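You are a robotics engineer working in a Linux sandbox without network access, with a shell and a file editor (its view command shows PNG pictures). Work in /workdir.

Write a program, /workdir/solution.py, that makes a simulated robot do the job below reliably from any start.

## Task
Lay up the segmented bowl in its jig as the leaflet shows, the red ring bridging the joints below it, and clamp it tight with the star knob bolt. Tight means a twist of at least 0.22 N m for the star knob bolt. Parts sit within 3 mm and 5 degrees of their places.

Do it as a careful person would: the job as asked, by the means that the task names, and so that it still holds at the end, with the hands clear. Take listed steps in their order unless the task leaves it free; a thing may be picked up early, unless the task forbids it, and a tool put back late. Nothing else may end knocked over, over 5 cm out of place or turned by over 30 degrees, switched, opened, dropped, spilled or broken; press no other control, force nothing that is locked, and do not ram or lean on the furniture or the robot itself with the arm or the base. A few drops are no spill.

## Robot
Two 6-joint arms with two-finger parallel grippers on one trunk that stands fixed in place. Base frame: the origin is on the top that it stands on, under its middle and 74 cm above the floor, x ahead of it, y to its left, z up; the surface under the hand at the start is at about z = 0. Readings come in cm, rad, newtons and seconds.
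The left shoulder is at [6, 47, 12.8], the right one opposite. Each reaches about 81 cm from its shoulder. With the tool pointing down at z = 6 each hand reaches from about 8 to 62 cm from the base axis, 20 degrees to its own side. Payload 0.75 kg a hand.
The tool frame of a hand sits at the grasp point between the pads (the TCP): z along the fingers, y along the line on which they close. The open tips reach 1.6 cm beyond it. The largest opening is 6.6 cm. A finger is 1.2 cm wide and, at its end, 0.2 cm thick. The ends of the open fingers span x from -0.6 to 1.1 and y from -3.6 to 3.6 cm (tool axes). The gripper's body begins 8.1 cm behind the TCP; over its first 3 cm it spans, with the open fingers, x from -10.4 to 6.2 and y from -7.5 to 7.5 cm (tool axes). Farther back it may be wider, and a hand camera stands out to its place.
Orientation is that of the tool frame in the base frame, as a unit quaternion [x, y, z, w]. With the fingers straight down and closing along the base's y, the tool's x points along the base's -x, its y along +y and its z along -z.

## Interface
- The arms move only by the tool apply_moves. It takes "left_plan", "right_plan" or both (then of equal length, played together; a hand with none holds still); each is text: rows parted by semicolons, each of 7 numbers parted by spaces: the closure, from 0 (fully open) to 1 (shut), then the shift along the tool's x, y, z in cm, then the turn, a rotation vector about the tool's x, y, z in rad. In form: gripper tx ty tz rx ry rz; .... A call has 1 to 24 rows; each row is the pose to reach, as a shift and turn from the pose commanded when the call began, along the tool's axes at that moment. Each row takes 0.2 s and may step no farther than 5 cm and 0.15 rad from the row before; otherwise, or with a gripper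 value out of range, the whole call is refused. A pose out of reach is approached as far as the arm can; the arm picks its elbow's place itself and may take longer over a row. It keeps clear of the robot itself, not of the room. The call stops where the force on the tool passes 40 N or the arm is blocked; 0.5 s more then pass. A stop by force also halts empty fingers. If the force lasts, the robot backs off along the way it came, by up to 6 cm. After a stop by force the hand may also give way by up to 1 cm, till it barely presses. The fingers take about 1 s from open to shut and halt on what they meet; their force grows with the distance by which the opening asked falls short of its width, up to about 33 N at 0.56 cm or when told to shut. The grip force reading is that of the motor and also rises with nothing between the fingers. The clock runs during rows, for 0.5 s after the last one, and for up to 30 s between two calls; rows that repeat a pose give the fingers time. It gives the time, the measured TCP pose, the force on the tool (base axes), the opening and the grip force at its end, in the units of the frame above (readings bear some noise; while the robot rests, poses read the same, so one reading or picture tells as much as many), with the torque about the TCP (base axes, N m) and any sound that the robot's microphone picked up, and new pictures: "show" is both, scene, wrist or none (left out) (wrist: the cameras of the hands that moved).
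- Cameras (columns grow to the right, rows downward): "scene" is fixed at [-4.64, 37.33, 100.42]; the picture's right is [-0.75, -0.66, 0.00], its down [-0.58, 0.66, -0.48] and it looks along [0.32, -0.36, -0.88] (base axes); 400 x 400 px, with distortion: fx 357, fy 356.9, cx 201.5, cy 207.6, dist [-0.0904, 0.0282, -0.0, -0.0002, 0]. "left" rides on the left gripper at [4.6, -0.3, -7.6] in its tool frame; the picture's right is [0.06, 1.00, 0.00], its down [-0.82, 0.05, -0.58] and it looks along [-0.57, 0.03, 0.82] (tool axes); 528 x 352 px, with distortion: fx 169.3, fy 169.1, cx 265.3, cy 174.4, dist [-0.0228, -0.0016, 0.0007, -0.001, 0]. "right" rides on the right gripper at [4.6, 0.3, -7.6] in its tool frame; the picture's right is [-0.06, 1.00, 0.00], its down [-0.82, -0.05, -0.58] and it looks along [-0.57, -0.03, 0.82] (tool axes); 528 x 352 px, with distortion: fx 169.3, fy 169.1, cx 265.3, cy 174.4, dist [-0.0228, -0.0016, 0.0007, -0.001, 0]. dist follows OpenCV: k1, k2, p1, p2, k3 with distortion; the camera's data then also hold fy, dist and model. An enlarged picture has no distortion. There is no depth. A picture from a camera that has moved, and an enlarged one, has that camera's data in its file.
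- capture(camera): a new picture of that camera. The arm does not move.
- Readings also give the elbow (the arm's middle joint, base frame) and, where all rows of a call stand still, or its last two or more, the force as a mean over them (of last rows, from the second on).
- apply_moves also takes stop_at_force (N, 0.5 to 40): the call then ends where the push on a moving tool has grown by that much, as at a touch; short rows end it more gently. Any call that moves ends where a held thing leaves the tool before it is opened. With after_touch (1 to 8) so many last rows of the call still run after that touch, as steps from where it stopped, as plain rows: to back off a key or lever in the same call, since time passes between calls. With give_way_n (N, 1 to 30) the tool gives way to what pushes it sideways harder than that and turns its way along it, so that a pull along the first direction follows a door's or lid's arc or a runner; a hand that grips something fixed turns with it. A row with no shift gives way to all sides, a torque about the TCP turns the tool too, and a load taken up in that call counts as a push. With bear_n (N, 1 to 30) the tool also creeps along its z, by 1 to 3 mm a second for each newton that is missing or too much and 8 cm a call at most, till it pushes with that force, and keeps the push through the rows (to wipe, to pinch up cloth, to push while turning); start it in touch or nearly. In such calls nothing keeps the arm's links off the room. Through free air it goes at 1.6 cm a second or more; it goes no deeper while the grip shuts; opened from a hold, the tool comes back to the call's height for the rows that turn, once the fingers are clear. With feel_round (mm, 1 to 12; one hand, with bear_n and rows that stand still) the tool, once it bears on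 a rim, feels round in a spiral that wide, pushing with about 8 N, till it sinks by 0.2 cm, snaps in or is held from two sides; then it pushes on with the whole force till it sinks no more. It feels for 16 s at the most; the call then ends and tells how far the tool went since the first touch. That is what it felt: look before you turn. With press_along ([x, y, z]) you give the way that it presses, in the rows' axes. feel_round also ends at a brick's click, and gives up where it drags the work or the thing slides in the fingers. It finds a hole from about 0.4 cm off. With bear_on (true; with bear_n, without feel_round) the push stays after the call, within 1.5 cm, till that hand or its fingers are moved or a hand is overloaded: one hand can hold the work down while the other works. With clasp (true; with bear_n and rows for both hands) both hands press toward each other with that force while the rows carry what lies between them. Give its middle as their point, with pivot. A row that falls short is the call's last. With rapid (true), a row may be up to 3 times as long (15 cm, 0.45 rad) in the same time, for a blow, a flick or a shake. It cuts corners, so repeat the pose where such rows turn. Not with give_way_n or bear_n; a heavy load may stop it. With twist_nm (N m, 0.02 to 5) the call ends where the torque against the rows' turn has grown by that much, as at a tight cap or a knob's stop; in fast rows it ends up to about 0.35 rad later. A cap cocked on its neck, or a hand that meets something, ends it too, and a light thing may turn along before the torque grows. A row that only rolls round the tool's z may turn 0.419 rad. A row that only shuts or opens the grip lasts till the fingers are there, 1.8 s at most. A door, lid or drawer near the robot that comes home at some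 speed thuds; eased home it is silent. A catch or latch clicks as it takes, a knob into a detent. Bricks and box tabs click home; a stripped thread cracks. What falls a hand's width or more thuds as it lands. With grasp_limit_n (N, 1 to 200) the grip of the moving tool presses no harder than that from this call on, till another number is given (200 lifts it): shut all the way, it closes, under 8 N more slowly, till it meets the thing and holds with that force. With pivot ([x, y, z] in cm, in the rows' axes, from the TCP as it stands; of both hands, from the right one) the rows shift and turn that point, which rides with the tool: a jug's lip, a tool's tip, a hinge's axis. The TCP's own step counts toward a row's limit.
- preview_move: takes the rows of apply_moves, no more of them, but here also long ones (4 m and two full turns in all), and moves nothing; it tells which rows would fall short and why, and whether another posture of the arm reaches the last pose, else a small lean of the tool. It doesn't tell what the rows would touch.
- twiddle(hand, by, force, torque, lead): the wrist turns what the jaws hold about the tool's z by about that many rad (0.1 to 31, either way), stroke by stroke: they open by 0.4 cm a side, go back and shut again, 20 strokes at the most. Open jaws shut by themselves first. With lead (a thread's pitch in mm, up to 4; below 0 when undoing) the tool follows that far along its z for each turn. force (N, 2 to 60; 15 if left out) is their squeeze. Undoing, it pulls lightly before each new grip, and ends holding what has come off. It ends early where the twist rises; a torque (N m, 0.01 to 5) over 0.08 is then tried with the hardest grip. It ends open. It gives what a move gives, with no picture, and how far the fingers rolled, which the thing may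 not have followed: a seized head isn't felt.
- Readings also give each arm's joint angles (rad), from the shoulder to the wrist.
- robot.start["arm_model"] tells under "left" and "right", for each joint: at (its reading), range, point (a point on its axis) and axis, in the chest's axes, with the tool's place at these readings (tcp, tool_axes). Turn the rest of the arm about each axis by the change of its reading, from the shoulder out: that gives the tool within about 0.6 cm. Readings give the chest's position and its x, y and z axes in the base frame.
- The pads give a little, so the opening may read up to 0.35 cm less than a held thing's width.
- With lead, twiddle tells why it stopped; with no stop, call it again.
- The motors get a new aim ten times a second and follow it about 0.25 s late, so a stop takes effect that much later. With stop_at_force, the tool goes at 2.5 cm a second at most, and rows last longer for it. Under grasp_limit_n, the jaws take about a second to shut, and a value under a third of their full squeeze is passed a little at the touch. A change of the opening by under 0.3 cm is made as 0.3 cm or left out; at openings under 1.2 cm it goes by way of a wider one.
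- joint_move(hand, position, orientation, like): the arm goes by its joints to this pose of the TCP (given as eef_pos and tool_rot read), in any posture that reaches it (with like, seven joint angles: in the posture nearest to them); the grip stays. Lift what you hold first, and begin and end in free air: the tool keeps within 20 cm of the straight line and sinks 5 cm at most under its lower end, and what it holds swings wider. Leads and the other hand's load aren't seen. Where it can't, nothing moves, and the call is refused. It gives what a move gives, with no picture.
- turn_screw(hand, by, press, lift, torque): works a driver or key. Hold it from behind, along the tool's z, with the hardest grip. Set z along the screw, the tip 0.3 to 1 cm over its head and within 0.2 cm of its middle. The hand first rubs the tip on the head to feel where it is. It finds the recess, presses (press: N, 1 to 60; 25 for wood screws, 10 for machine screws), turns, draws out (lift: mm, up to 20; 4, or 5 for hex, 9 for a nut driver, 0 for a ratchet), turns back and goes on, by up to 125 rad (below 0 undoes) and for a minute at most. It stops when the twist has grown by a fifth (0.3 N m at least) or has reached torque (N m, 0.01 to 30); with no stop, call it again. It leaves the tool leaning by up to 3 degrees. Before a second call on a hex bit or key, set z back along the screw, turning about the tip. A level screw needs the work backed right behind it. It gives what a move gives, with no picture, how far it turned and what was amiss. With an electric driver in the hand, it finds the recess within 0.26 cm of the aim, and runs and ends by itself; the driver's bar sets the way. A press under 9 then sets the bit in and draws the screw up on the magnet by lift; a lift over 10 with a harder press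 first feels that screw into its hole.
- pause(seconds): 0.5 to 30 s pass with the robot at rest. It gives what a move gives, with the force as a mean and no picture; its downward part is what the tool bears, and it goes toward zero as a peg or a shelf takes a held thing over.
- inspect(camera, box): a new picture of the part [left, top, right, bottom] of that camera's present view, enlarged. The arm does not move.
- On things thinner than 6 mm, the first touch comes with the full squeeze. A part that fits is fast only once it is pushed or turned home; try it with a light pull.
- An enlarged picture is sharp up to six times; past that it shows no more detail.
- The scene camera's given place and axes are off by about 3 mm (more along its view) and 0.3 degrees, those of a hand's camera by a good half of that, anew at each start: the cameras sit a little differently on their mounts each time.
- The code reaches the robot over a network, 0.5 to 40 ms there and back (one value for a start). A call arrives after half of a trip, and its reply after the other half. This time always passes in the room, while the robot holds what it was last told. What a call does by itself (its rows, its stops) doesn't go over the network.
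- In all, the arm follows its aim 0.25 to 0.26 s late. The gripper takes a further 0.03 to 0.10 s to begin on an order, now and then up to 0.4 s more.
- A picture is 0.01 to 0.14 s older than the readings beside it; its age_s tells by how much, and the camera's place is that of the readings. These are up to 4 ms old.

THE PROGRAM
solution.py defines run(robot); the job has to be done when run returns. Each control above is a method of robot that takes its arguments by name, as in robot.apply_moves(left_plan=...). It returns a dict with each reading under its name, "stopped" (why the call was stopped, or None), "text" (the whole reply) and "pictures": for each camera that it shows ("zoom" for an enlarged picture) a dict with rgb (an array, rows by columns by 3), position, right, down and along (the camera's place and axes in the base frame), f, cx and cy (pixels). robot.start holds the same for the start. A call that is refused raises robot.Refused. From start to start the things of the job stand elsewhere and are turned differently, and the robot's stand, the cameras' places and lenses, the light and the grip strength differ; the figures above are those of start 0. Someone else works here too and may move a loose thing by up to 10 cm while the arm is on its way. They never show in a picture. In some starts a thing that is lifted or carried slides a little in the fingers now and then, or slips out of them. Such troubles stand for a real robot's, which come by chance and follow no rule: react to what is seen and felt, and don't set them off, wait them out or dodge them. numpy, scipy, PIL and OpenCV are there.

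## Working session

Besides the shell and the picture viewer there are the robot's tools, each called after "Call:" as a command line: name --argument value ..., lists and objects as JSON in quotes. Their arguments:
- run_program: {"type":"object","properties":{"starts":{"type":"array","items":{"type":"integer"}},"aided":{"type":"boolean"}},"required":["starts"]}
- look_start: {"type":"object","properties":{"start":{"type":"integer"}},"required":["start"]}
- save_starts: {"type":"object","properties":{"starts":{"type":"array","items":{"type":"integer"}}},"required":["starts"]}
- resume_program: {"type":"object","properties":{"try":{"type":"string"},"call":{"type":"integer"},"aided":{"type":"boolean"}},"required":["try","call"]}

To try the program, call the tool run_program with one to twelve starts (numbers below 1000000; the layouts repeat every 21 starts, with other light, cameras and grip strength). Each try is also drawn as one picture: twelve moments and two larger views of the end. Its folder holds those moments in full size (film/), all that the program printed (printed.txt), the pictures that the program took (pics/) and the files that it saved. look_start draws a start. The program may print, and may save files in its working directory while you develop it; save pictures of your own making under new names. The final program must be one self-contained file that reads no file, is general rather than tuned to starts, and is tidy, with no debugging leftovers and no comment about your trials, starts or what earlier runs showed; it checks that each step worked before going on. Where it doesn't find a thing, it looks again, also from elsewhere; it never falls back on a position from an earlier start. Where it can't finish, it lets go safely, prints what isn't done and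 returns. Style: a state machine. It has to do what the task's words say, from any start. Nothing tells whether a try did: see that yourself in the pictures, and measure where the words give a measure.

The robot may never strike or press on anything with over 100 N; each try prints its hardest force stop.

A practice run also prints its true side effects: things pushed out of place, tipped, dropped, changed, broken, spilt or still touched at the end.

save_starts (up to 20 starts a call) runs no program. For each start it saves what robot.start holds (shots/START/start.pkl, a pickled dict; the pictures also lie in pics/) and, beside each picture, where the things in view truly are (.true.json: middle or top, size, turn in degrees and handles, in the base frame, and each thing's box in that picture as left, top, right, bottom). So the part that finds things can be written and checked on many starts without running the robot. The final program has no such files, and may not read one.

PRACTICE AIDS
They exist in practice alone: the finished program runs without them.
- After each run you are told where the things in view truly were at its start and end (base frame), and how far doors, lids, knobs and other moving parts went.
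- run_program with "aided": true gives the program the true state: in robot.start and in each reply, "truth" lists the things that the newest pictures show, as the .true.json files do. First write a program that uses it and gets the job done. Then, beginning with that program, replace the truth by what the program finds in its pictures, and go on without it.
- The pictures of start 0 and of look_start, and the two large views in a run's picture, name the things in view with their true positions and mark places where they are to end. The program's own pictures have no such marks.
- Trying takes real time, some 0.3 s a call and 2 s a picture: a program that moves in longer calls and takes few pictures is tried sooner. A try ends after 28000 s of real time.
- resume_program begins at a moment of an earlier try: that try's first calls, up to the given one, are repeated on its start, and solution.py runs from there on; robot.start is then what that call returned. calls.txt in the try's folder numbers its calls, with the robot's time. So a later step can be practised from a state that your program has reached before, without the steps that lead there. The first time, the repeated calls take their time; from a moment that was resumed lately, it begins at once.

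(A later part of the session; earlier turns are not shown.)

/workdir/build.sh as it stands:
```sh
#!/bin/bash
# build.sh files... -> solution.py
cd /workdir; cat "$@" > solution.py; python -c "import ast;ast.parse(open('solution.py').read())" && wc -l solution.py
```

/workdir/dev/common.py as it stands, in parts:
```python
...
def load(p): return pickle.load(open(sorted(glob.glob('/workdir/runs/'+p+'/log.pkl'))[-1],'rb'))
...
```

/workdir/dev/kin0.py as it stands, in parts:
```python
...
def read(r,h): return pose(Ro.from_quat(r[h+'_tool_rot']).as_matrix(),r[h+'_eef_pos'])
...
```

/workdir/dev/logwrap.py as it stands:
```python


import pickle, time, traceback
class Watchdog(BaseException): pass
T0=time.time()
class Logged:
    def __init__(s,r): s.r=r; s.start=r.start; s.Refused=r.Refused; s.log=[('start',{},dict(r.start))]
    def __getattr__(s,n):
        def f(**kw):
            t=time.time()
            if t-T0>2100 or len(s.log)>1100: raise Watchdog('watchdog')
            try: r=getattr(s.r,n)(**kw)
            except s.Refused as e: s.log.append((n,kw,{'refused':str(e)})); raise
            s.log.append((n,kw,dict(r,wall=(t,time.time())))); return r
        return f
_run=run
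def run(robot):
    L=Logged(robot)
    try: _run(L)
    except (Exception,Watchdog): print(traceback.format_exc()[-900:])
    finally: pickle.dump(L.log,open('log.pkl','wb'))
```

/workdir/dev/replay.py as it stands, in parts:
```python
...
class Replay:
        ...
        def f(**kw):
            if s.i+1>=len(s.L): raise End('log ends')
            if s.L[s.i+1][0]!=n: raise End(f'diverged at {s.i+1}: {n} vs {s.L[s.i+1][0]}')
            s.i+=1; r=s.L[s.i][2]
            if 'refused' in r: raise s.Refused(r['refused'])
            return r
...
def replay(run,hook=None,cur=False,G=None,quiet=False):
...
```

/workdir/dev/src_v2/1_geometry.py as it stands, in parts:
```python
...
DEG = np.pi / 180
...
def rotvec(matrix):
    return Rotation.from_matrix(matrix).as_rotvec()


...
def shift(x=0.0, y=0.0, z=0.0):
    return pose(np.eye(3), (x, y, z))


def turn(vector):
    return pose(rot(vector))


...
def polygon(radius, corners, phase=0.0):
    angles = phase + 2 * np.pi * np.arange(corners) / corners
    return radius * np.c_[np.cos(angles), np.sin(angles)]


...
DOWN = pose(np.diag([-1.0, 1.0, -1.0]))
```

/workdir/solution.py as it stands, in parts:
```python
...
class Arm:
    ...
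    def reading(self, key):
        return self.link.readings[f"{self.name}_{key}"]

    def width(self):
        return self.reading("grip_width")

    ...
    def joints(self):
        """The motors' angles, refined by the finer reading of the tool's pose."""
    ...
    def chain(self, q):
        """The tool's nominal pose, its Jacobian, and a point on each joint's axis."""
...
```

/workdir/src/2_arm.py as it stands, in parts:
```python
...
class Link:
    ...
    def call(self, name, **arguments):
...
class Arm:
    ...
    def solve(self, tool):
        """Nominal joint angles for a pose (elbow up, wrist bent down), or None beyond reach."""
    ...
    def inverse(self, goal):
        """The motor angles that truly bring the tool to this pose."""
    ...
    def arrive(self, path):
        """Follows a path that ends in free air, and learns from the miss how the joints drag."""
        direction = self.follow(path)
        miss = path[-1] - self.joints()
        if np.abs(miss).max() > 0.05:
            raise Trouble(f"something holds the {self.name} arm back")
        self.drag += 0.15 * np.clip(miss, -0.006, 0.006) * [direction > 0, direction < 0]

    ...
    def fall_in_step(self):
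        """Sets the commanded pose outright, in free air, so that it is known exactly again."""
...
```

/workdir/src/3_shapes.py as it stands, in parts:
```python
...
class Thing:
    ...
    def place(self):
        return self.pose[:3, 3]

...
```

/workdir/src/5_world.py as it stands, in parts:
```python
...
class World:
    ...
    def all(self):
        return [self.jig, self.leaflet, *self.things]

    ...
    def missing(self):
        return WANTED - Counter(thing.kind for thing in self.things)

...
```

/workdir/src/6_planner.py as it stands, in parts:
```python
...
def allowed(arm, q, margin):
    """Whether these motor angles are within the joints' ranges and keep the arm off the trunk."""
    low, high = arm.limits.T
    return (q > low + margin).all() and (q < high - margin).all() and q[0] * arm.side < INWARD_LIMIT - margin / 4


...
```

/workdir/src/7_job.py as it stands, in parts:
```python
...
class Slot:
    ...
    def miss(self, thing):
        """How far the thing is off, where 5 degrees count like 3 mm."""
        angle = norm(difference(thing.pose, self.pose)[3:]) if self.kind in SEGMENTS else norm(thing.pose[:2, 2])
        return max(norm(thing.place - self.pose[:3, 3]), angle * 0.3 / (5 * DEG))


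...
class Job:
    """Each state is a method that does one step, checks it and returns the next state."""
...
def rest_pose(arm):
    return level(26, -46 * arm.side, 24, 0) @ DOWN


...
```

```bash
cd /workdir/dev; cat /tmp/t24.out; head -8 ../runs/032_start45/printed.txt | cut -c1-220; timeout 550 python r1.py '032*' 0 1 > /tmp/r1.out 2>&1; grep -v "^[a-z]*:" /tmp/r1.out | cut -c1-170 | head -130
```

```text
1 [32. -8.] 7 dR0 dR0 dL0 dL24 pR0 pR0 pL12 pL12 rL0 rL12 rR12 rR12 rR0 rL24 rL24 [39]rR32sl*8,-31>8,-32 rR24
3 [31. -6.] 8 dL0 dL12 dR12 dR12 pR0 pR12 pR12 pL12 rL0 rL12 rL12 rR0 rR12 rR0 rL24 [49]rR56sl*8,-33>10,-30 rR12
4 [27. -3.] 13 dR0 dR12 dR0 dL12 pL0 pL0 pR12 [39]pR40sl*7,-32>7,-31 pR24*7,-31>17,-15 pR0 rR0 rL0 rL0 rL12 rL36 rR36 [49]rL24sl*10,8>11,8 rL24 [-39]rR32sl*7,-23>7,-23 rR24*7,-23>29,-18 rR0
5 [32. -8.] 8 dR12 dR12 dR12 [-39]dR24sl*7,-26>7,-26 dR24 pR0 pR12 pL0 pL12 rL12 rL0 rR12 rR0 rR12 rR12 rR0 rL12
7 [27.  3.] 14 dR0 dR12 dL12 [39]dL48sl*3,18>3,17 dL36*3,17>20,18 dL0 pL0 pL12 pR12 [drag0]pR32sl*7,-24>10,-24 [-33]pR24sl*10,-24>10,-24 pR24*10,-24>26,-12 pR0 rR12 rR12 rL0 rL0 rL0 rR24 rR24 [-39]rL16sl*11,7>14,7 rL12
11 [32.  3.] 7 dR0 dR0 dL0 dL12 pR0 pR0 pL12 pL12 rL0 rL0 rL12 rL24 rR0 rR12 [-39]rR32sl*21,-44>20,-43 rR24 ? fL0
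13 [31.  3.] 10 dR0 dL0 dL0 [39]dR40sl*8,-27>8,-27 dR36 pR12 pR12 pL12 pR24 rR0 rR0 rR0 rR12 rL12 rL0 rL0 [25]rL16sl*48,1>44,-2 rR12*44,-2>20,-6 rL0
14 [32. -7.] 7 dL0 dL0 dR36 [25]dR24sl*48,-15>48,-15 dR12 pR0 pR12 pL12 pL12 rL0 rR0 rR12 rR0 rR12 rR12 rL12 rL36
15 [32. -7.] 8 dL0 dR0 dR12 dR12 pR0 pL0 pR24 [25]pL16sl*59,21>59,21 pL12*59,21>26,6 pL12 rL0 rR0 rR12 rR0 rR24 rL12 rL12 rR0
16 [31. -7.] 10 dR0 dR0 dL0 dL12 pL0 pR12 pR24 [25]pR24sl*20,-50>20,-50 pR24*20,-50>32,-21 pR0 rR12 rR12 rR0 rR12 rL0 rL0 rR0 rL0*29,6>32,9 rL0
17 [32.  3.] 8 dL0 dL0 dR0 dR0 pR0 pR0 pL0 pL24 rL0 rL0 rR0 rR0 rR24 rL36 rL24 rR30*47,5>44,-6 rR24
18 [32.  2.] 8 dR0 dR12 dL12 dL0 pL12 pR0 pL24 pR12 rR12 rR0 rR12 rL0 rL0 rL12 rL48*18,38>20,12 rL0 rR30*56,-24>20,-6 rL0
release: something holds the left arm back
grip: the right arm stopped (right hand out of reach, approached as far as the arm can: row 5 (row 5: the arm would meet the robot's body; short by 0.4 cm and 0.0 rad))
grip: the right arm stopped (right hand out of reach, approached as far as the arm can: row 1 (row 1: the arm would meet the robot's body; short by 0.9 cm and 0.0 rad))
examine: the right arm stopped (right hand out of reach, approached as far as the arm can: row 8 (row 8: the arm would meet the robot's body; short by 2.9 cm and 0.087 rad))
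grip: the right arm stopped (right hand out of reach, approached as far as the arm can: row 3 (row 3: the arm would meet the robot's body; short by 0.3 cm and 0.0 rad))
examine: the right arm stopped (right hand out of reach, approached as far as the arm can: row 9 (row 9: the arm would meet the robot's body; short by 2.9 cm and 0.105 rad))
grip: the right arm stopped (right hand out of reach, approached as far as the arm can: row 1 (row 1: the arm would meet the robot's body; short by 0.6 cm and 0.0 rad))
examine: the right arm stopped (right hand out of reach, approached as far as the arm can: row 7 (row 7: the arm would meet the robot's body; short by 2.4 cm and 0.087 rad))
survey {} [('block', [40.0, -45.0], 0.76), ('red', [47.0, -50.0], 0.78), ('dark', [20.0, 36.0], 0.74)]
  35 approach dark  r sup 0.97 jig 1.00 cam [ 1.11  0.63  1.12 -0.03 -0.05 -0.05] stand 0.98 seat [29.01  9.65  1.  ] 164
  39 grip     dark  r w 3.29 [ 0.41  0.   -0.05  0.03 -0.    0.  ]
  41 carry    dark  r sup 0.00 jig 0.97 cam [-0.61 -0.24 -0.12  0.07 -0.17 -0.  ] inhand [-0.37 -0.31 -0.68  0.06  0.48  0.03]
  45 seat     dark  r calls 4 at [ 0.68  0.4   0.35  0.07  0.21 -0.06] F [1.8, 3.8, -0.8]
  47 release  dark  r 
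  48 check    dark  r sup 0.98 jig 0.99 cam [-0.11  0.2   0.38 -0.01 -0.   -0.01] off [ 0.62  0.81 -0.03  0.33  0.07 -0.1 ]
  50 approach dark  r sup 1.00 jig 0.90 cam [-0.75  0.65  0.52 -0.1  -0.19  0.13] stand 0.97 seat [ 30.34 -40.57   1.  ] -6
  54 grip     dark  r w 3.29 [ 0.59  0.   -0.77 -0.06 -0.07  0.08]
  56 carry    dark  r sup 0.00 jig 1.00 cam [ 0.28 -0.33 -0.16 -0.1  -0.02  0.01] inhand [-0.24 -0.16  0.34 -0.08 -0.44 -0.06]
  60 seat     dark  r calls 4 at [ 0.17  0.25  0.54 -0.04 -0.05  0.03] F [3.5, 3.1, 0.1]
  62 release  dark  r 
  63 check    dark  r sup 1.00 jig 0.99 cam [ 0.24  0.05 -0.22 -0.02 -0.02  0.02] off [ 0.57 -0.18  0.07 -0.   -0.    0.1 ]
  65 approach dark  r sup 0.96 jig 0.00 cam [-0.52  0.15  1.31 -0.17 -0.08 -0.  ] stand 0.99 seat [ 28.44 -54.28   1.  ] -12
  69 grip     dark  r w 3.29 [ 0.87  0.   -0.43 -0.    0.12  0.03]
  71 carry    dark  r sup 0.00 jig 0.95 cam [ 0.3  -0.67 -0.29  0.07 -0.06 -0.05] inhand [ 0.58 -0.16  0.53 -0.04 -0.08 -0.27]
  76 seat     dark  r calls 5 at [ 0.79  0.71 -0.65 -0.16 -0.17  0.18] F [-2.3, -1.1, -0.2]
  78 release  dark  r 
  79 check    dark  r sup 0.97 jig 0.90 cam [ 0.23 -0.26 -0.18  0.04 -0.06  0.04] off [ 0.87  0.44 -0.22 -0.02 -0.18 -0.46]
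  82 approach dark  l sup 0.72 jig 0.79 cam [-2.83 -1.31 -0.07  0.02  0.23 -0.13] stand 0.60 seat [20.22 36.35  1.  ] 14
  86 grip     dark  l w 3.29 [-1.01  0.   -0.76 -0.03 -0.12 -0.05]
  88 carry    dark  l sup 0.00 jig 0.90 cam [-0.18  0.85 -0.37 -0.13  0.03  0.01] inhand [ 5.04 -0.08  0.39  0.    0.21 -0.18]
  93 seat     dark  l calls 5 at [ 1.14 -0.93 -0.32  0.1   0.03  0.16] F [2.7, -7.1, 1.1]
  95 release  dark  l 
  95 recover  dark  l 
 154 approach dark  l sup 0.98 jig 0.93 cam [-0.43  0.1   0.2   0.01 -0.1  -0.3 ] stand 0.98 seat [31.34  0.25  2.53] -90
 159 grip     dark  l w 3.29 [ 0.91  0.   -0.78  0.04  0.14 -0.05]
 162 carry    dark  l sup 0.00 jig 0.94 cam [ 0.49 -0.33  0.43 -0.04 -0.02 -0.09] inhand [ 0.77 -0.05 -0.88 -0.26  0.98  0.01]
 163 seat     dark  l calls 1 at [ 1.17 -0.01 -0.2  -0.11  0.05  0.27] F [-0.4, 1.3, 4.9]
 165 release  dark  l 
 166 check    dark  l sup 0.96 jig 0.85 cam [ 0.23 -0.14  0.73  0.1  -0.05 -0.05] off [ 1.37 -0.37 -0.   -0.   -0.    0.12]
 169 approach dark  l sup 1.00 jig 0.97 cam [-0.02  0.2   0.32  0.02  0.04 -0.05] stand 1.00 seat [32.04  9.11  1.  ] 90
 173 grip     dark  l w 3.29 [-0.35  0.   -0.99 -0.01 -0.22  0.13]
 175 carry    dark  l sup 0.00 jig 0.95 cam [-0.27  0.03 -0.03  0.01 -0.01 -0.07] inhand [-0.91 -0.13 -0.77  0.07 -0.43  0.09]
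 179 seat     dark  l calls 4 at [ 0.94 -0.85 -0.5  -0.06 -0.15  0.  ] F [2.2, -5.9, -0.7]
 181 release  dark  l 
 182 check    dark  l sup 1.00 jig 0.94 cam [ 0.1   0.08  0.47 -0.01  0.1  -0.  ] off [ 0.59 -1.06  0.03  0.12  0.02 -0.01]
 185 approach pale  r sup 1.00 jig 0.93 cam [-0.05 -0.44 -0.01 -0.02 -0.   -0.02] stand 1.00 seat [ 20.23 -18.3    1.  ] -120
 189 grip     pale  r w 3.29 [-0.25  0.   -0.05  0.04  0.04  0.12]
 191 carry    pale  r sup 0.00 jig 0.94 cam [ 0.04 -0.22  0.03  0.05  0.01  0.05] inhand [-0.41 -0.24  0.17  0.28  0.19  0.16]
 195 seat     pale  r calls 4 at [ 0.49  0.36  0.11 -0.    0.14 -0.2 ] F [1.8, 3.4, 1.4]
 197 release  pale  r 
 198 check    pale  r sup 1.00 jig 0.92 cam [ 0.13  0.04  0.19 -0.07 -0.02  0.02] off [ 0.32  0.32 -0.12  0.13  0.   -0.2 ]
 200 approach pale  r sup 1.00 jig 1.00 cam [ 0.16 -0.26 -0.12 -0.02  0.04 -0.01] stand 1.00 seat [46.06 -1.8   1.  ] 110
 204 grip     pale  r w 3.29 [-0.86  0.   -1.27 -0.01 -0.08  0.  ]
 206 carry    pale  r sup 0.00 jig 0.95 cam [-0.17  0.21 -0.33  0.03 -0.08 -0.11] inhand [-1.07 -0.24 -0.93 -0.04 -0.58 -0.2 ]
 210 seat     pale  r calls 4 at [ 0.87  0.07  0.59  0.1  -0.2   0.2 ] F [-2.1, -3.0, 0.2]
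 212 release  pale  r 
 213 check    pale  r sup 1.00 jig 0.94 cam [ 0.19 -0.07  0.11  0.    0.01 -0.05] off [ 0.48  0.17 -0.06  0.11  0.    0.04]
 215 approach pale  r sup 1.00 jig 0.86 cam [ 0.02  0.04 -0.15  0.02 -0.05  0.02] stand 1.00 seat [ 30.25 -30.36   1.  ] -16
 219 grip     pale  r w 3.29 [-0.9   0.   -1.19  0.03  0.09 -0.08]
 221 carry    pale  r sup 0.00 jig 0.98 cam [ 0.32 -0.07 -0.01 -0.05 -0.08  0.  ] inhand [-1.3  -0.14 -0.68  0.07  0.04 -0.13]
 225 seat     pale  r calls 4 at [ 0.02  0.14 -0.24  0.05  0.17  0.2 ] F [1.4, 2.1, 7.6]
 227 release  pale  r 
 228 check    pale  r sup 1.00 jig 0.98 cam [-0.06 -0.14 -0.03 -0.05 -0.06  0.  ] off [-0.07 -0.2  -0.05  0.01  0.01  0.04]
 231 approach pale  l sup 1.00 jig 0.00 cam [ 0.01 -0.18 -0.64  0.01  0.01  0.01] stand 1.00 seat [46.93 13.7   1.  ] -163
 236 grip     pale  l w 3.29 [-1.4   0.   -0.17 -0.06 -0.12  0.03]
 238 carry    pale  l sup 0.00 jig 0.90 cam [ 0.06 -0.1  -0.01 -0.05  0.05  0.04] inhand [-0.86 -0.1   0.11 -0.28 -0.5   0.08]
 242 seat     pale  l calls 4 at [ 0.71 -0.38 -0.09 -0.17  0.02 -0.06] F [2.1, -5.9, -1.0]
 244 release  pale  l 
 245 check    pale  l sup 0.99 jig 0.96 cam [ 0.31  0.04  0.13 -0.01 -0.02  0.  ] off [ 0.59 -0.7   0.01  0.03  0.01 -0.2 ]
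 247 approach red   l sup 0.97 jig 0.93 cam [-0.26  0.07 -0.08 -0.01  0.02 -0.06] stand 1.00 seat [26.87 22.35  1.  ] 167
 251 grip     red   l w 3.07 [-0.42  0.   -0.82 -0.08  0.02  0.1 ]
 253 carry    red   l sup 0.00 jig 0.96 cam [ 0.17  0.1   0.14 -0.01 -0.03  0.09] inhand [-0.56 -0.04 -1.01 -0.39  0.7   0.24]
 258 seat     red   l calls 5 at [ 0.9  -0.22 -0.03  0.04 -0.03 -0.46] F [3.0, -5.4, -0.1]
 260 release  red   l 
 261 check    red   l sup 1.00 jig 0.97 cam [0.03 0.15 0.11 0.05 0.09 0.07] off [ 0.88 -0.05 -0.08 -0.13  0.03 -0.53]
 263 approach red   l sup 0.99 jig 1.00 cam [-0.45  0.01  0.28 -0.04  0.   -0.08] stand 1.00 seat [17.36 22.64  1.  ] 105
 267 grip     red   l w 3.07 [ 1.36  0.   -1.58 -0.04  0.19 -0.16]
 269 carry    red   l sup 0.00 jig 0.93 cam [ 0.11 -0.08  0.18 -0.04  0.01 -0.01] inhand [ 1.13 -0.11 -1.64  0.05 -0.14  0.1 ]
 273 seat     red   l calls 4 at [ 0.94 -0.54 -0.07 -0.03  0.07 -0.01] F [-2.8, 3.0, 3.0]
 275 release  red   l 
 276 check    red   l sup 0.96 jig 0.98 cam [ 0.29 -0.01  0.45  0.04  0.04  0.01] off [ 0.98 -0.4  -0.09 -0.27 -0.   -0.1 ]
 279 approach red   r sup 0.14 jig 1.00 cam [ 0.25 -0.41  0.1  -0.08  0.02  0.05] stand 0.30 seat [ 39.97 -17.41   1.  ] -108
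 281 approach red   r sup 0.96 jig 1.00 cam [-0.22 -0.11  0.09 -0.06 -0.01  0.02] stand 1.00 seat [ 39.23 -28.11   1.  ] 61
 285 grip     red   r w 3.07 [ 1.2   0.   -0.68  0.02 -0.17  0.12]
 287 carry    red   r sup 0.00 jig 0.96 cam [-0.32 -0.52 -0.44 -0.03 -0.07  0.01] inhand [ 1.01 -0.18 -0.07 -0.17 -0.63 -0.05]
 291 seat     red   r calls 4 at [ 0.63  0.01 -0.14  0.17  0.15  0.21] F [-0.1, 0.1, 1.2]
 293 release  red   r 
 294 check    red   r sup 1.00 jig 0.96 cam [ 0.04 -0.23 -0.05  0.03 -0.01 -0.04] off [ 0.61 -0.15 -0.11 -0.06  0.02  0.1 ]
 297 approach red   r sup 0.37 jig 0.00 cam [ 0.05  0.05 -0.1  -0.01  0.02  0.  ] stand 1.00 seat [ 46.52 -50.76   1.  ] 103
 299 approach red   r sup 0.99 jig 0.00 cam [-0.03 -0.08 -0.34 -0.01 -0.03  0.01] stand 1.00 seat [ 46.49 -50.8    1.  ] 103
 303 grip     red   r w 3.07 [-0.62  0.   -0.03  0.05 -0.07  0.07]
 305 carry    red   r sup 0.00 jig 0.98 cam [ 0.23  0.02  0.28 -0.09  0.01  0.  ] inhand [-0.47 -0.28  1.35  0.03  0.65  0.25]
 309 seat     red   r calls 4 at [ 0.86  0.04 -0.04  0.15  0.1   0.04] F [0.8, 0.0, 5.1]
 311 release  red   r 
 312 check    red   r sup 1.00 jig 0.98 cam [-0.09  0.11  0.19 -0.1   0.02 -0.02] off [ 0.84 -0.03 -0.06  0.23  0.04  0.65]
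 314 approach red   r sup 1.00 jig 1.00 cam [-0.47 -0.31 -0.24  0.04  0.01 -0.06] stand 1.00 seat [13.72  2.59  1.  ] 119
 319 grip     red   r w 3.07 [ 0.91  0.    0.02 -0.1   0.39  0.07]
 321 carry    red   r sup 0.00 jig 1.00 cam [-0.1   0.11  0.15 -0.03 -0.02  0.01] inhand [ 0.95 -0.22  0.12 -0.16  0.52  0.04]
 326 seat     red   r calls 5 at [ 0.44  0.4  -0.41  0.14  0.22  0.17] F [1.1, 3.0, 6.7]
 328 release  red   r 
 329 check    red   r sup 1.00 jig 0.99 cam [-0.17  0.13  0.27 -0.02  0.03  0.  ] off [ 0.5   0.16 -0.1  -0.13  0.02  0.18]
 332 approach red   l sup 1.00 jig 1.00 cam [-0.06 -0.16  0.01 -0.03  0.    0.01] stand 1.00 seat [40.62  9.63  1.  ] 172
 336 grip     red   l w 3.07 [ 0.06  0.   -1.49  0.05  0.04  0.01]
 338 carry    red   l sup 0.00 jig 0.95 cam [-0.94  0.94 -0.77  0.02  0.02  0.08] inhand [-0.32 -0.06 -1.19 -0.06 -0.81  0.22]
 342 seat     red   l calls 4 at [ 0.71  0.15 -0.66 -0.03 -0.01 -0.19] F [3.0, -6.0, -0.3]
 344 release  red   l 
 345 check    red   l sup 1.00 jig 0.93 cam [-0.55  0.6  -0.02  0.09  0.07  0.1 ] off [ 1.05 -0.47 -0.1  -0.22 -0.19  0.1 ]
 347 approach red   l sup 0.23 jig 1.00 cam [-0.15 -0.04 -0.2  -0.09  0.03  0.03] stand 0.18 seat [47.53  5.26  1.  ] 82
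 356 approach red   r sup 0.99 jig 0.00 cam [-0.04  0.08  0.13  0.01 -0.01 -0.  ] stand 1.00 slide [  7.6  -33.04   1.  ] 50
 357 grip     red   r w 6.55 
 359 recover  red   r 
 367 approach red   r sup 1.00 jig 0.95 cam [-0.08 -0.33 -0.03  0.02 -0.01 -0.02] stand 1.00 seat [ 34.63 -20.79   1.  ] -103
 372 grip     red   r w 3.07 [ 2.36  0.    1.69  0.06  0.13 -0.2 ]
 374 carry    red   r sup 0.00 jig 0.91 cam [-0.09 -0.22 -0.39  0.02 -0.1   0.06] inhand [ 0.64 -0.24  1.61 -0.12 -0.23 -0.34]
 378 seat     red   r calls 4 at [ 0.83 -0.19 -0.71 -0.04 -0.23  0.02] F [-1.6, -1.7, 2.3]
 380 release  red   r 
 381 check    red   r sup 1.00 jig 0.96 cam [ 0.01 -0.14  0.15 -0.03 -0.    0.01] off [ 1.02 -0.15 -0.12 -0.12 -0.   -0.36]
 383 approach red   r sup 0.97 jig 0.00 cam [ 0.    0.08  0.53  0.05 -0.03  0.  ] stand 1.00 slide [  7.51 -33.06   1.  ] 50
 385 grip     red   r w 6.58 
 387 recover  red   r 
 396 approach red   r sup 1.00 jig 0.00 cam [-0.03  0.1   0.69  0.04 -0.03  0.01] stand 1.00 slide [  7.46 -33.02   1.  ] 50
 397 grip     red   r w 6.58 
 399 recover  red   r 
 410 approach red   r sup 0.99 jig 0.00 cam [-0.03  0.01  0.42  0.02 -0.01  0.  ] stand 1.00 slide [  7.51 -33.03   1.  ] 50
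 412 grip     red   r w 6.58 
 414 recover  red   r 
 423 approach red   r sup 0.99 jig 0.00 cam [ 0.    0.01  0.12  0.   -0.01 -0.  ] stand 1.00 slide [  7.62 -33.02   1.  ] 50
 428 grip     red   r w 6.55 
 430 recover  red   r 
 487 approach red   r sup 0.99 jig 0.00 cam [ 0.02  0.08  0.45  0.04 -0.05  0.  ] stand 1.00 slide [  7.45 -33.     1.  ] 50
 488 grip     red   r w 6.58 
 490 recover  red   r 
 499 approach red   r sup 0.99 jig 0.00 cam [-0.04 -0.    0.08  0.   -0.01  0.  ] stand 1.00 slide [  7.6  -32.99   1.  ] 50
 500 grip     red   r w 6.55 
 502 recover  red   r 
 511 approach red   r sup 0.98 jig 0.00 cam [ 0.06  0.03  0.11  0.01 -0.04  0.  ] stand 1.00 slide [  7.43 -33.     1.  ] 49
 512 grip     red   r w 6.58 
 514 recover  red   r 
```

View /workdir/runs/032_start45/film.png

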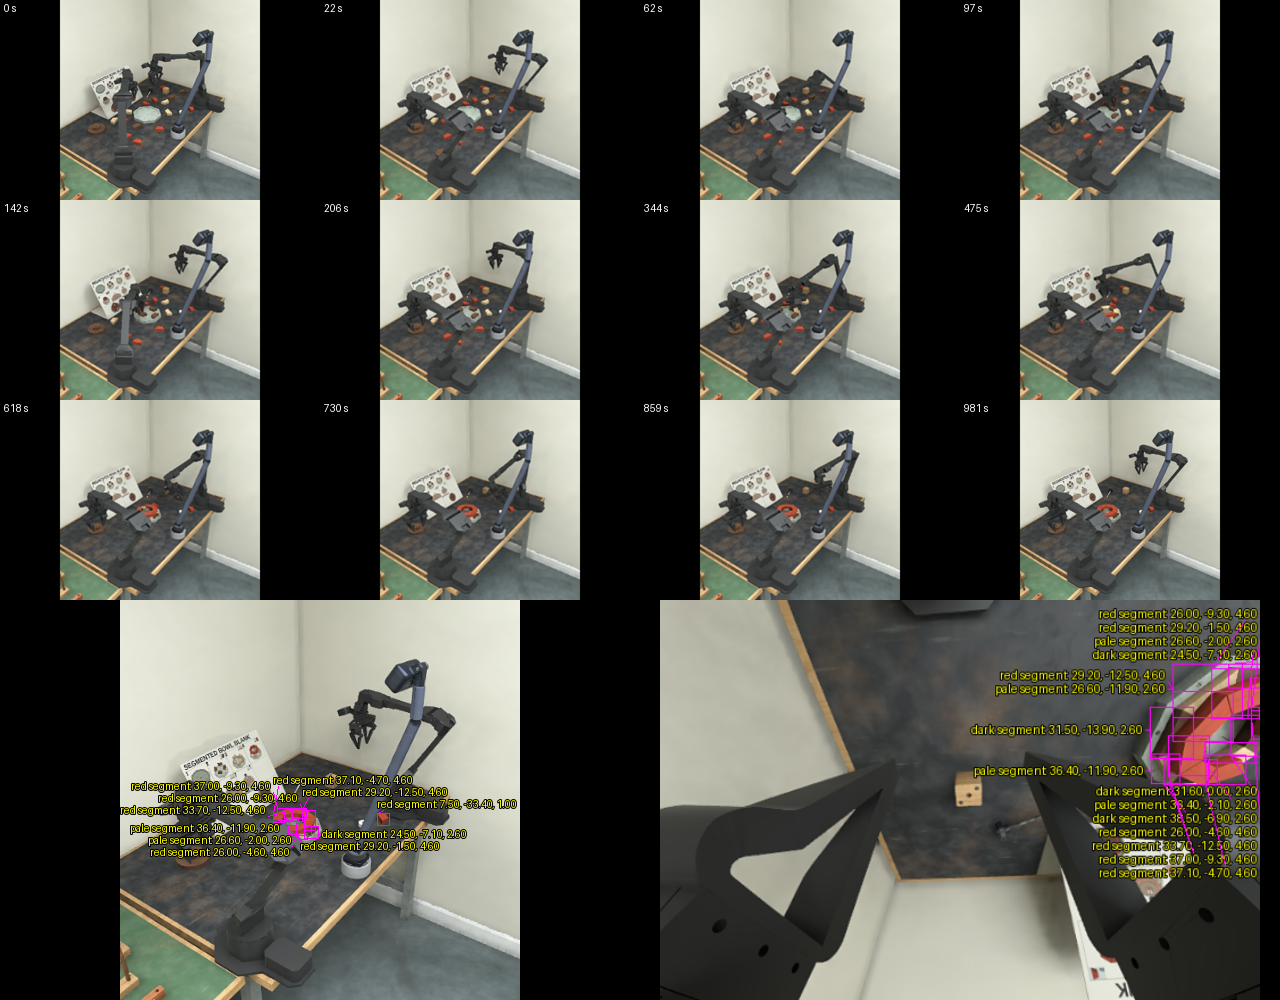

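```bash
cd /workdir/dev; cat > t61.py <<'E'
from replay import *
run=sys.argv[1]
d=sorted(glob.glob('/workdir/runs/'+run))[-1]; L=pickle.load(open(d+'/log.pkl','rb')); G={}
exec(compile(open(d+'/solution.py').read().split('import pickle, time, traceback')[0],d+'/solution.py','exec'),G); G['print']=lambda *a:None
R=Replay(L); J=G['Job'](R); f=G['Arm'].send; rec=[]
def send(s,cmds,**k):
    c0=s.command
    try: f(s,cmds,**k)
    except G['Stopped'] as e:
        q=s.joints(); T=s.chain(q)[0]; rec.append((R.i,s.name,c0,cmds,q,str(e)))
        print(R.i,'c0',np.degrees(c0).round(1),'goal',np.degrees(cmds[-1]).round(1),'at',np.degrees(q).round(1),T[:3,3].round(1),'z',T[:3,2].round(2),'x',T[:3,0].round(2),len(cmds),str(e)[-78:-25]); raise
    finally:
        if 92<=R.i<=98: print(R.i,np.degrees(cmds[-1]).round(1),np.degrees(s.joints()).round(1),s.reading('wrist_force'),s.width(),len(cmds))
G['Arm'].send=send
try: J.run()
except End: pass
print([np.degrees(a.errors[:6]).round(1) for a in J.arms])
pickle.dump(rec,open('/tmp/stops.pkl','wb'))
print(L[95][2]['text'][:900])
E
timeout 580 python t61.py '032*'; grep -l "preview_move" *.py
```

```text
92 [-57.4  50.8  41.2  -5.5  95.9 -55.3] [-57.2  53.   41.2  -5.8  96.1 -54.8] [2.3, -4.0, -0.9] 3.29 4
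93 [-57.   50.4  43.7  -5.5  93.9 -54.4] [-57.1  52.6  43.4  -5.7  94.2 -54.6] [2.7, -7.1, 1.1] 3.29 5
94 [-57.   50.4  43.7  -5.5  93.9 -54.4] [-57.1  52.3  44.3  -5.7  93.5 -54.4] [3.8, -6.0, 0.4] 4.78 1
95 [-55.7  59.7  14.9  -6.4 114.2 -57.2] [-55.9  60.4  18.6  -6.1 112.6 -56.8] [3.1, -4.0, -1.3] 4.78 6
96 [-48.4  21.   76.3 -17.6  72.3 -40.2] [-48.6  21.9  77.2 -17.2  72.4 -40.6] [-0.7, 1.2, -1.2] 6.58 7
98 [ -68.3   42.6   36.6   16.7  104.4 -123.3] [ -68.1   43.1   36.9   16.3  104.5 -122.8] [-2.4, 4.7, -1.8] 6.58 14
357 c0 [ 39.3  -5.4 136.9  23.5  84.6  26.8] goal [ 42.8  -3.5 144.3  26.3  75.2  25.5] at [ 42.3  -3.6 143.5  25.9  75.9  25.5] [ 10.  -31.9   5.2] z [-0.66 -0.03 -0.75] x [-0.75 -0.03  0.66] 5 w 5 (row 5: the arm would meet the robot's body; shor
385 c0 [  40.8    2.6  142.    27.7   79.8 -157.8] goal [  43.3    4.1  145.8   30.    74.4 -158.8] at [  40.7    2.6  141.8   27.6   79.7 -157.7] [  9.7 -31.8   5.1] z [-0.76 -0.05 -0.65] x [ 0.65  0.02 -0.76] 5 w 1 (row 1: the arm would meet the robot's body; shor
391 c0 [ 64.5 -31.8 134.8   8.9  86.2  74.4] goal [-17.6 -77.6 154.1  20.9 120.6  -2.5] at [  4.3 -66.  137.9  17.  123.7  18.1] [  3.6 -42.3  21.2] z [-0.3   0.22 -0.93] x [-0.94  0.07  0.32] 13 8 (row 8: the arm would meet the robot's body; short 
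397 c0 [  30.8    8.4  133.3   26.3   91.5 -159.6] goal [  34.8    9.1  141.2   29.9   82.5 -161. ] at [  33.6    8.9  139.5   28.7   84.2 -160.7] [ 11.1 -32.1   5.1] z [-0.84  0.02 -0.54] x [ 0.54 -0.04 -0.84] 5 w 3 (row 3: the arm would meet the robot's body; shor
404 c0 [ 58.1 -18.1 129.   11.4  91.   97.3] goal [-15.2 -77.6 154.   21.4 119.8  -0.6] at [  2.1 -65.6 138.5  19.  124.8  22.8] [  3.3 -41.7  21.3] z [-0.33  0.26 -0.91] x [-0.91  0.16  0.37] 14 9 (row 9: the arm would meet the robot's body; short 
412 c0 [  40.7    2.7  141.9   27.7   79.6 -157.8] goal [  43.2    4.2  145.7   30.    74.3 -158.8] at [  41.2    2.9  142.1   27.9   78.8 -157.7] [  9.5 -31.7   4.8] z [-0.75 -0.05 -0.66] x [ 0.66  0.02 -0.75] 4 w 1 (row 1: the arm would meet the robot's body; shor
418 c0 [ 64.5 -31.6 134.8   8.9  86.2  74.5] goal [-15.8 -77.5 154.   21.2 119.9  -0.9] at [ 10.5 -65.6 137.6  17.9 121.9  24.3] [  3.7 -42.1  21.3] z [-0.3   0.21 -0.93] x [-0.95  0.07  0.32] 12 7 (row 7: the arm would meet the robot's body; short 
428 c0 [ 42.8  -4.  144.3  26.   75.1  25.8] goal [ 45.2  -1.2 148.   28.6  69.4  24.4] at [ 42.6  -3.4 143.8  26.2  75.3  25.7] [  9.9 -31.8   5. ] z [-0.66 -0.03 -0.75] x [-0.75 -0.02  0.66] 5 1 (row 1: the arm would meet the robot's body; short 
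435 c0 [ 57.6 -17.9 128.9  11.5  91.   97.4] goal [-14.8 -77.6 154.2  21.6 119.3   0.4] at [  3.5 -65.  138.3  19.1 124.2  24.9] [  3.5 -41.7  21.3] z [-0.33  0.25 -0.91] x [-0.91  0.18  0.38] 14 9 (row 9: the arm would meet the robot's body; short 
488 c0 [  30.5    8.5  133.4   26.4   91.5 -159.5] goal [  34.9    9.1  141.3   29.9   82.4 -161. ] at [  33.8    9.   139.6   29.    84.1 -160.4] [ 11.  -32.1   5.1] z [-0.84  0.02 -0.54] x [ 0.54 -0.05 -0.84] 5 w 3 (row 3: the arm would meet the robot's body; shor
500 c0 [ 38.8  -5.4 137.   23.5  84.7  26.3] goal [ 42.8  -3.3 144.2  26.4  75.2  25.4] at [ 42.2  -3.6 143.5  25.9  76.   25.4] [ 10.1 -31.9   5.2] z [-0.66 -0.03 -0.75] x [-0.75 -0.03  0.66] 5 w 5 (row 5: the arm would meet the robot's body; shor
512 c0 [  30.4    8.6  132.4   26.3   91.5 -159.7] goal [  34.9    9.1  141.4   29.9   82.4 -161. ] at [  33.9    9.1  139.9   29.3   83.5 -160.7] [ 10.9 -32.    4.9] z [-0.84  0.02 -0.54] x [ 0.54 -0.05 -0.84] 5 w 4 (row 4: the arm would meet the robot's body; shor
525 c0 [  40.9    2.7  142.    27.7   79.7 -157.8] goal [  43.4    4.2  145.8   30.1   74.4 -158.8] at [  40.6    3.   141.8   27.5   79.5 -157.8] [  9.7 -31.9   4.9] z [-0.76 -0.05 -0.65] x [ 0.65  0.01 -0.76] 5 w 1 (row 1: the arm would meet the robot's body; shor
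539 c0 [ 42.9  -4.  144.3  26.4  75.2  26. ] goal [ 45.3  -1.3 148.   28.7  69.4  24.5] at [ 42.5  -3.3 143.7  26.2  75.6  25.5] [  9.9 -31.8   5.1] z [-0.67 -0.03 -0.75] x [-0.74 -0.02  0.67] 5 1 (row 1: the arm would meet the robot's body; short 
552 c0 [  40.8    2.7  142.1   27.7   79.7 -157.8] goal [  43.3    4.2  145.9   30.1   74.4 -158.8] at [  40.4    2.6  141.7   27.4   79.8 -157.9] [  9.8 -31.9   5.1] z [-0.76 -0.05 -0.65] x [ 0.65  0.02 -0.76] 5 w 1 (row 1: the arm would meet the robot's body; shor
[array([ 0.6, -0.2, -0.4, -3.9, -3. , -1.1]), array([ 0.6, -0.2,  0.5, -3.5, -0.5, -4. ])]
time: 152.1
left_eef_pos: [34.87, 0.83, 8.68]
left_tool_rot: [0.007, 0.994, 0.056, -0.098]
left_wrist_force: [3.1, -4.0, -1.3]
left_wrist_torque: [0.03, 0.03, 0.03]
left_grip_width: 4.78
left_grip_force: 0.1
left_joint angles: [0.976, 1.056, 0.0, 0.325, 0.106, 1.965, 0.991]
left_elbow: [22.3, 22.99, 22.41]
right_eef_pos: [25.77, -45.82, 24.27]
right_tool_rot: [0.041, 0.999, 0.032, -0.001]
right_wrist_force: [0.4, 0.2, -0.4]
right_wrist_torque: [-0.02, -0.02, 0.0]
right_grip_width: 4.78
right_grip_force: 0.1
right_joint angles: [-0.003, -0.532, 0.0, 2.019, 0.065, 1.656, 0.082]
right_elbow: [-4.11, -47.0, 41.73]
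left joints allow a turn about the tool's z of: [4.014, -1.92]
chest position: [-0.01, 0.0, 12.8]
chest axes: [[1.0, 0.0, 0.0], [0.0, 1.0, 0.0], [0.0, 0.0, 1.0]]
e6.py
e7.py
```

```bash
cd /workdir/dev; cat e6.py e7.py; ls ../runs; cat > t62.py <<'E'
from replay import *
a,b=int(sys.argv[2]),int(sys.argv[3])
def hook(J,n,i0):
    W=J.world
    if a<=J.R.i: print(i0,J.R.i,n,'t',J.link.readings['time'],dict(W.missing()),'lost',[(t.kind,t.place.round(1).tolist()) for t in W.lost],len(W.unseen),[(t.kind,t.place.round(2).tolist(),round(t.slot.miss(t),2) if t.slot else 'astray') for t in W.things if t.astray or t.slot and t.slot.miss(t)>.15])
    if J.R.i>b: raise End
replay(sys.argv[1],hook)
E
timeout 500 python t62.py '032*' 94 160
```

```text
def run(robot):
    link=Link(robot); A={h:Arm(link,h) for h in('left','right')}; rng=np.random.default_rng(0)
    def go(a,T,tag):
        q=a.inverse(T); d=a.follow([q]); m=a.joints(); link.call('pause',seconds=0.5); NOTES.append(('f',tag,a.name,q,m,a.joints(),a.command.copy(),d))
    def D(x,y,z,yaw=0,tilt=0): return level(x,y,z,yaw*DEG)@DOWN@turn(Y*tilt*DEG)
    for a in A.values(): a.fall_in_step(); go(a,D(22,-41*a.side,24),'park')
    a=A['right']
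    for i in range(10):
        T=D(rng.uniform(25,40),rng.uniform(-40,-8),14,rng.uniform(-90,90),rng.uniform(-15,15)); go(a,T,'long')
        go(a,shift(0,0,-6)@T,'down'); go(a,shift(*rng.normal(0,.2,3)+[0,0,-6])@T,'small')
    for az in(20,100,115):
        T=D(32,-8,22,az,-67); go(a,T,'hlong')
        for k in range(3): T=shift(0,0,-2)@T; go(a,T,'hdown'); T=shift(*rng.normal(0,.2,3))@T; go(a,T,'hsmall')
    go(a,D(28,-14,14,0),'long')
    def probe(tag,poses):
        o=inv(a.chain(a.command)[0]); rows=';'.join(' '.join(f'{v:.4f}' for v in np.r_[.3,(o@T)[:3,3],rotvec((o@T)[:3,:3])]) for T in poses)
        try: t=link.call('preview_move',right_plan=rows)['text']
        except Trouble as e: t=str(e)
        NOTES.append(('p',tag,poses,t))
    for yaw in range(-90,181,45):
        for tilt in(0,20,-20):
            for z in (2.5,10):
                probe(('front',yaw,tilt,z),[D(x,0,z,yaw,tilt) for x in range(27,3,-1)])
        probe(('side',yaw,0,2.5),[D(5,-y,2.5,yaw) for y in range(27,3,-1)])
        probe(('left',yaw,0,2.5),[D(x,7,2.5,yaw) for x in range(27,3,-1)])
        probe(('base',yaw,0,2.5),[D(6+r*.7,-47+r*.7,2.5,yaw) for r in range(30,6,-1)])
def run(robot):
    link=Link(robot); A={h:Arm(link,h) for h in('left','right')}
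    def D(x,y,z,yaw=0,tilt=0): return level(x,y,z,0)@turn(Y*tilt*DEG)@turn(Z*yaw*DEG)@DOWN
    for a in A.values(): a.fall_in_step(); a.follow([a.inverse(D(22,-41*a.side,24))])
    a=A['right']; a.follow([a.inverse(D(28,-20,14,45))])
    def probe(tag,poses):
        o=inv(a.chain(a.command)[0]); rows=';'.join(' '.join(f'{v:.4f}' for v in np.r_[.3,(o@T)[:3,3],rotvec((o@T)[:3,:3])]) for T in poses)
        try: t=link.call('preview_move',right_plan=rows)['text']
        except Trouble as e: t=str(e)
        NOTES.append(('p',tag,poses,t))
    for yaw,tilt,z in[(0,0,2.5),(90,0,2.5),(45,0,2.5),(-45,0,2.5),(0,0,10),(0,0,25),(0,0,35),(0,20,2.5),(0,35,2.5),(90,20,2.5),(170,35,2.5),(0,50,2.5)]:
        for y in(-44,-38,-33,-28,-23,-18,-12,-6):
            probe((yaw,tilt,z,y),[D(x,y,z,yaw,tilt) for x in range(23,-1,-1)])
002_start1
003_start0
004_start0
005_start0
006_start0
006_start3
006_start8
007_start0
008_start1
009_start1
010_start7
011_start12
011_start2
011_start3
011_start4
011_start6
011_start8
012_start2
013_start2
014_start2
015_start0
016_start0
017_start0
018_start0
019_start7
021_start28
022_start28
023_start28
024_start28
025_start49
026_start49
027_start49
028_start6
029_start10
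029_start27
029_start40
030_start70
031_start51
032_start45
93 95 release t 152.1 {} lost [] 24 []
release: something holds the left arm back
95 95 recover t 152.1 {'dark': 1} lost [('dark', [31.9, 0.3, 2.6])] 24 []
95 95 choose t 152.1 {'dark': 1} lost [('dark', [31.9, 0.3, 2.6])] 24 []
95 101 examine t 160.9 {'dark': 2} lost [('dark', [31.7, -13.7, 2.6])] 20 []
101 101 choose t 160.9 {'dark': 2} lost [('dark', [31.7, -13.7, 2.6])] 20 []
101 108 examine t 183.3 {'dark': 1} lost [] 20 []
108 108 choose t 183.3 {'dark': 1} lost [] 20 []
108 110 search t 194.0 {'dark': 1} lost [] 18 []
110 110 choose t 194.0 {'dark': 1} lost [] 18 []
110 112 search t 196.9 {'dark': 1} lost [] 15 []
112 112 choose t 196.9 {'dark': 1} lost [] 15 []
112 114 search t 200.0 {'dark': 1} lost [] 14 []
114 114 choose t 200.0 {'dark': 1} lost [] 14 []
114 116 search t 203.3 {'dark': 1} lost [] 13 []
116 116 choose t 203.3 {'dark': 1} lost [] 13 []
116 118 search t 206.3 {'dark': 1} lost [] 12 []
118 118 choose t 206.3 {'dark': 1} lost [] 12 []
118 120 search t 209.0 {'dark': 1} lost [] 11 []
120 120 choose t 209.0 {'dark': 1} lost [] 11 []
120 122 search t 211.4 {'dark': 1} lost [] 10 []
122 122 choose t 211.4 {'dark': 1} lost [] 10 []
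122 124 search t 216.6 {'dark': 1} lost [] 9 []
124 124 choose t 216.6 {'dark': 1} lost [] 9 []
124 127 search t 224.6 {'dark': 1} lost [] 8 []
127 127 choose t 224.6 {'dark': 1} lost [] 8 []
127 129 search t 227.3 {'dark': 1} lost [] 7 []
129 129 choose t 227.3 {'dark': 1} lost [] 7 []
129 131 search t 229.9 {'dark': 1} lost [] 6 []
131 131 choose t 229.9 {'dark': 1} lost [] 6 []
131 133 search t 232.3 {'dark': 1} lost [] 5 []
133 133 choose t 232.3 {'dark': 1} lost [] 5 []
133 135 search t 234.7 {'dark': 1} lost [] 4 []
135 135 choose t 234.7 {'dark': 1} lost [] 4 []
135 137 search t 237.6 {'dark': 1} lost [] 3 []
137 137 choose t 237.6 {'dark': 1} lost [] 3 []
137 139 search t 240.2 {'dark': 1} lost [] 2 []
139 139 choose t 240.2 {'dark': 1} lost [] 2 []
139 141 search t 242.7 {'dark': 1} lost [] 1 []
141 141 choose t 242.7 {'dark': 1} lost [] 1 []
141 143 search t 246.2 {'dark': 1} lost [] 0 []
143 143 choose t 246.2 {'dark': 1} lost [] 0 []
143 143 search t 246.2 {'dark': 1} lost [('dark', [31.7, -6.7, 0.0])] 26 []
143 143 choose t 246.2 {'dark': 1} lost [('dark', [31.7, -6.7, 0.0])] 26 []
143 150 examine t 262.1 {} lost [] 25 [('dark', [31.37, 0.27, 2.39], 'astray')]
150 150 choose t 262.1 {} lost [] 25 [('dark', [31.37, 0.27, 2.39], 'astray')]
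150 154 approach t 278.7 {} lost [] 25 [('dark', [31.34, 0.25, 2.53], 'astray')]
154 159 grip t 286.4 {} lost [] 25 [('dark', [31.34, 0.25, 2.53], 'astray')]
159 162 carry t 292.9 {} lost [] 25 []
END 
```

```bash
cd /workdir/dev; cat > x7.py <<'E'
def _run(robot):
    J=Job(robot); out=[]; rng=np.random.default_rng(1)
    for a in J.arms: a.fall_in_step(); a.arrive([a.inverse(rest_pose(a))])
    for n in range(420):
        a=J.arms[int(n%6>0)]
        while True:
            az=rng.uniform(-30,115)*DEG*a.side; z=rng.choice([rng.uniform(1.5,3.5),rng.uniform(3,12),rng.uniform(10,28)],p=[.5,.3,.2])
            lean=rng.uniform(-60,60)*DEG; hd=rng.uniform(0,2*np.pi); roll=rng.choice([0,rng.uniform(-.5,.5)],p=[.75,.25])
            R=turn(Z*hd)@DOWN@turn(Y*lean)@turn(X*roll)
            poses=[shift(*(a.shoulder[:2]+polygon(r,1,az)[0]),z)@R for r in 24-np.arange(24)*(.6 if z<10 else .9)]
            qs=[a.solve(T) for T in poses]
            if all(q is not None and allowed(a,q,.03) and q[4]>.45 for q in qs[:14]): break
        o=inv(a.chain(a.command)[0]); rows=';'.join(' '.join(f'{v:.4f}' for v in np.r_[.3,(o@T)[:3,3],rotvec((o@T)[:3,:3])]) for T in poses)
        try: t=J.link.call('preview_move',**{a.name+'_plan':rows})['text']
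        except Trouble as e: t=str(e)
        out.append((a.name,poses,qs,t))
        if n<2: print(t[:900])
    pickle.dump(out,open('probe.pkl','wb'))
E
cd ..; ./build.sh src/*.py dev/logwrap.py dev/x7.py
```

```text
2060 solution.py
```

Call:
run_program --starts '[45]'

```text
start 45: the program ran to its end; ended at 12 s after 424 calls; force stops 0; side effects: none; picture: runs/033_start45/film.png
truly, at the start (base frame, cm): dark segment middle [28.7, 9.3, 1.0], turned 164.0 degrees; pale segment middle [20.1, -18.6, 1.0], turned -119.0 degrees; dark segment middle [19.6, 37.2, 1.0], turned -166.0 degrees; pale segment middle [46.6, 13.5, 1.0], turned -163.0 degrees; dark segment middle [30.3, -40.9, 1.0], turned -5.0 degrees; pale segment middle [45.8, -2.0, 1.0], turned 111.0 degrees; dark segment middle [28.4, -54.7, 1.0], turned -12.0 degrees; pale segment middle [30.1, -30.6, 1.0], turned -15.0 degrees; red segment middle [7.5, -33.4, 1.0], turned 50.0 degrees; red segment middle [26.5, 22.1, 1.0], turned 167.0 degrees; red segment middle [13.4, 2.2, 1.0], turned 120.0 degrees; red segment middle [46.5, -51.0, 1.0], turned 103.0 degrees; red segment middle [17.0, 22.3, 1.0], turned 106.0 degrees; red segment middle [39.2, -28.3, 1.0], turned 62.0 degrees; red segment middle [42.3, -19.1, 1.0], turned -100.0 degrees; red segment middle [40.2, 9.4, 1.0], turned 172.0 degrees
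truly, at the end (base frame, cm): dark segment middle [28.7, 9.3, 1.0], turned 164.0 degrees; pale segment middle [20.1, -18.6, 1.0], turned -119.0 degrees; dark segment middle [19.6, 37.2, 1.0], turned -166.0 degrees; pale segment middle [46.6, 13.5, 1.0], turned -163.0 degrees; dark segment middle [30.3, -40.9, 1.0], turned -5.0 degrees; pale segment middle [45.8, -2.0, 1.0], turned 111.0 degrees; dark segment middle [28.4, -54.7, 1.0], turned -12.0 degrees; pale segment middle [30.1, -30.6, 1.0], turned -15.0 degrees; red segment middle [7.5, -33.4, 1.0], turned 50.0 degrees; red segment middle [26.5, 22.1, 1.0], turned 167.0 degrees; red segment middle [13.4, 2.2, 1.0], turned 120.0 degrees; red segment middle [46.5, -51.0, 1.0], turned 103.0 degrees; red segment middle [17.0, 22.3, 1.0], turned 106.0 degrees; red segment middle [39.2, -28.3, 1.0], turned 62.0 degrees; red segment middle [42.3, -19.1, 1.0], turned -100.0 degrees; red segment middle [40.2, 9.4, 1.0], turned 172.0 degrees
left hand would fall short: row 16, 17, 18, 19, 20, 21, 22, 23, 24 (row 16: the arm would meet the robot's body; short by 0.5 cm and 0.0 rad; no clear posture reaches the last pose from here)
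right hand would fall short: row 21, 22, 23, 24 (row 21: the arm would meet the robot's body; short by 0.4 cm and 0.0 rad; no clear posture reaches the last pose from here)
```

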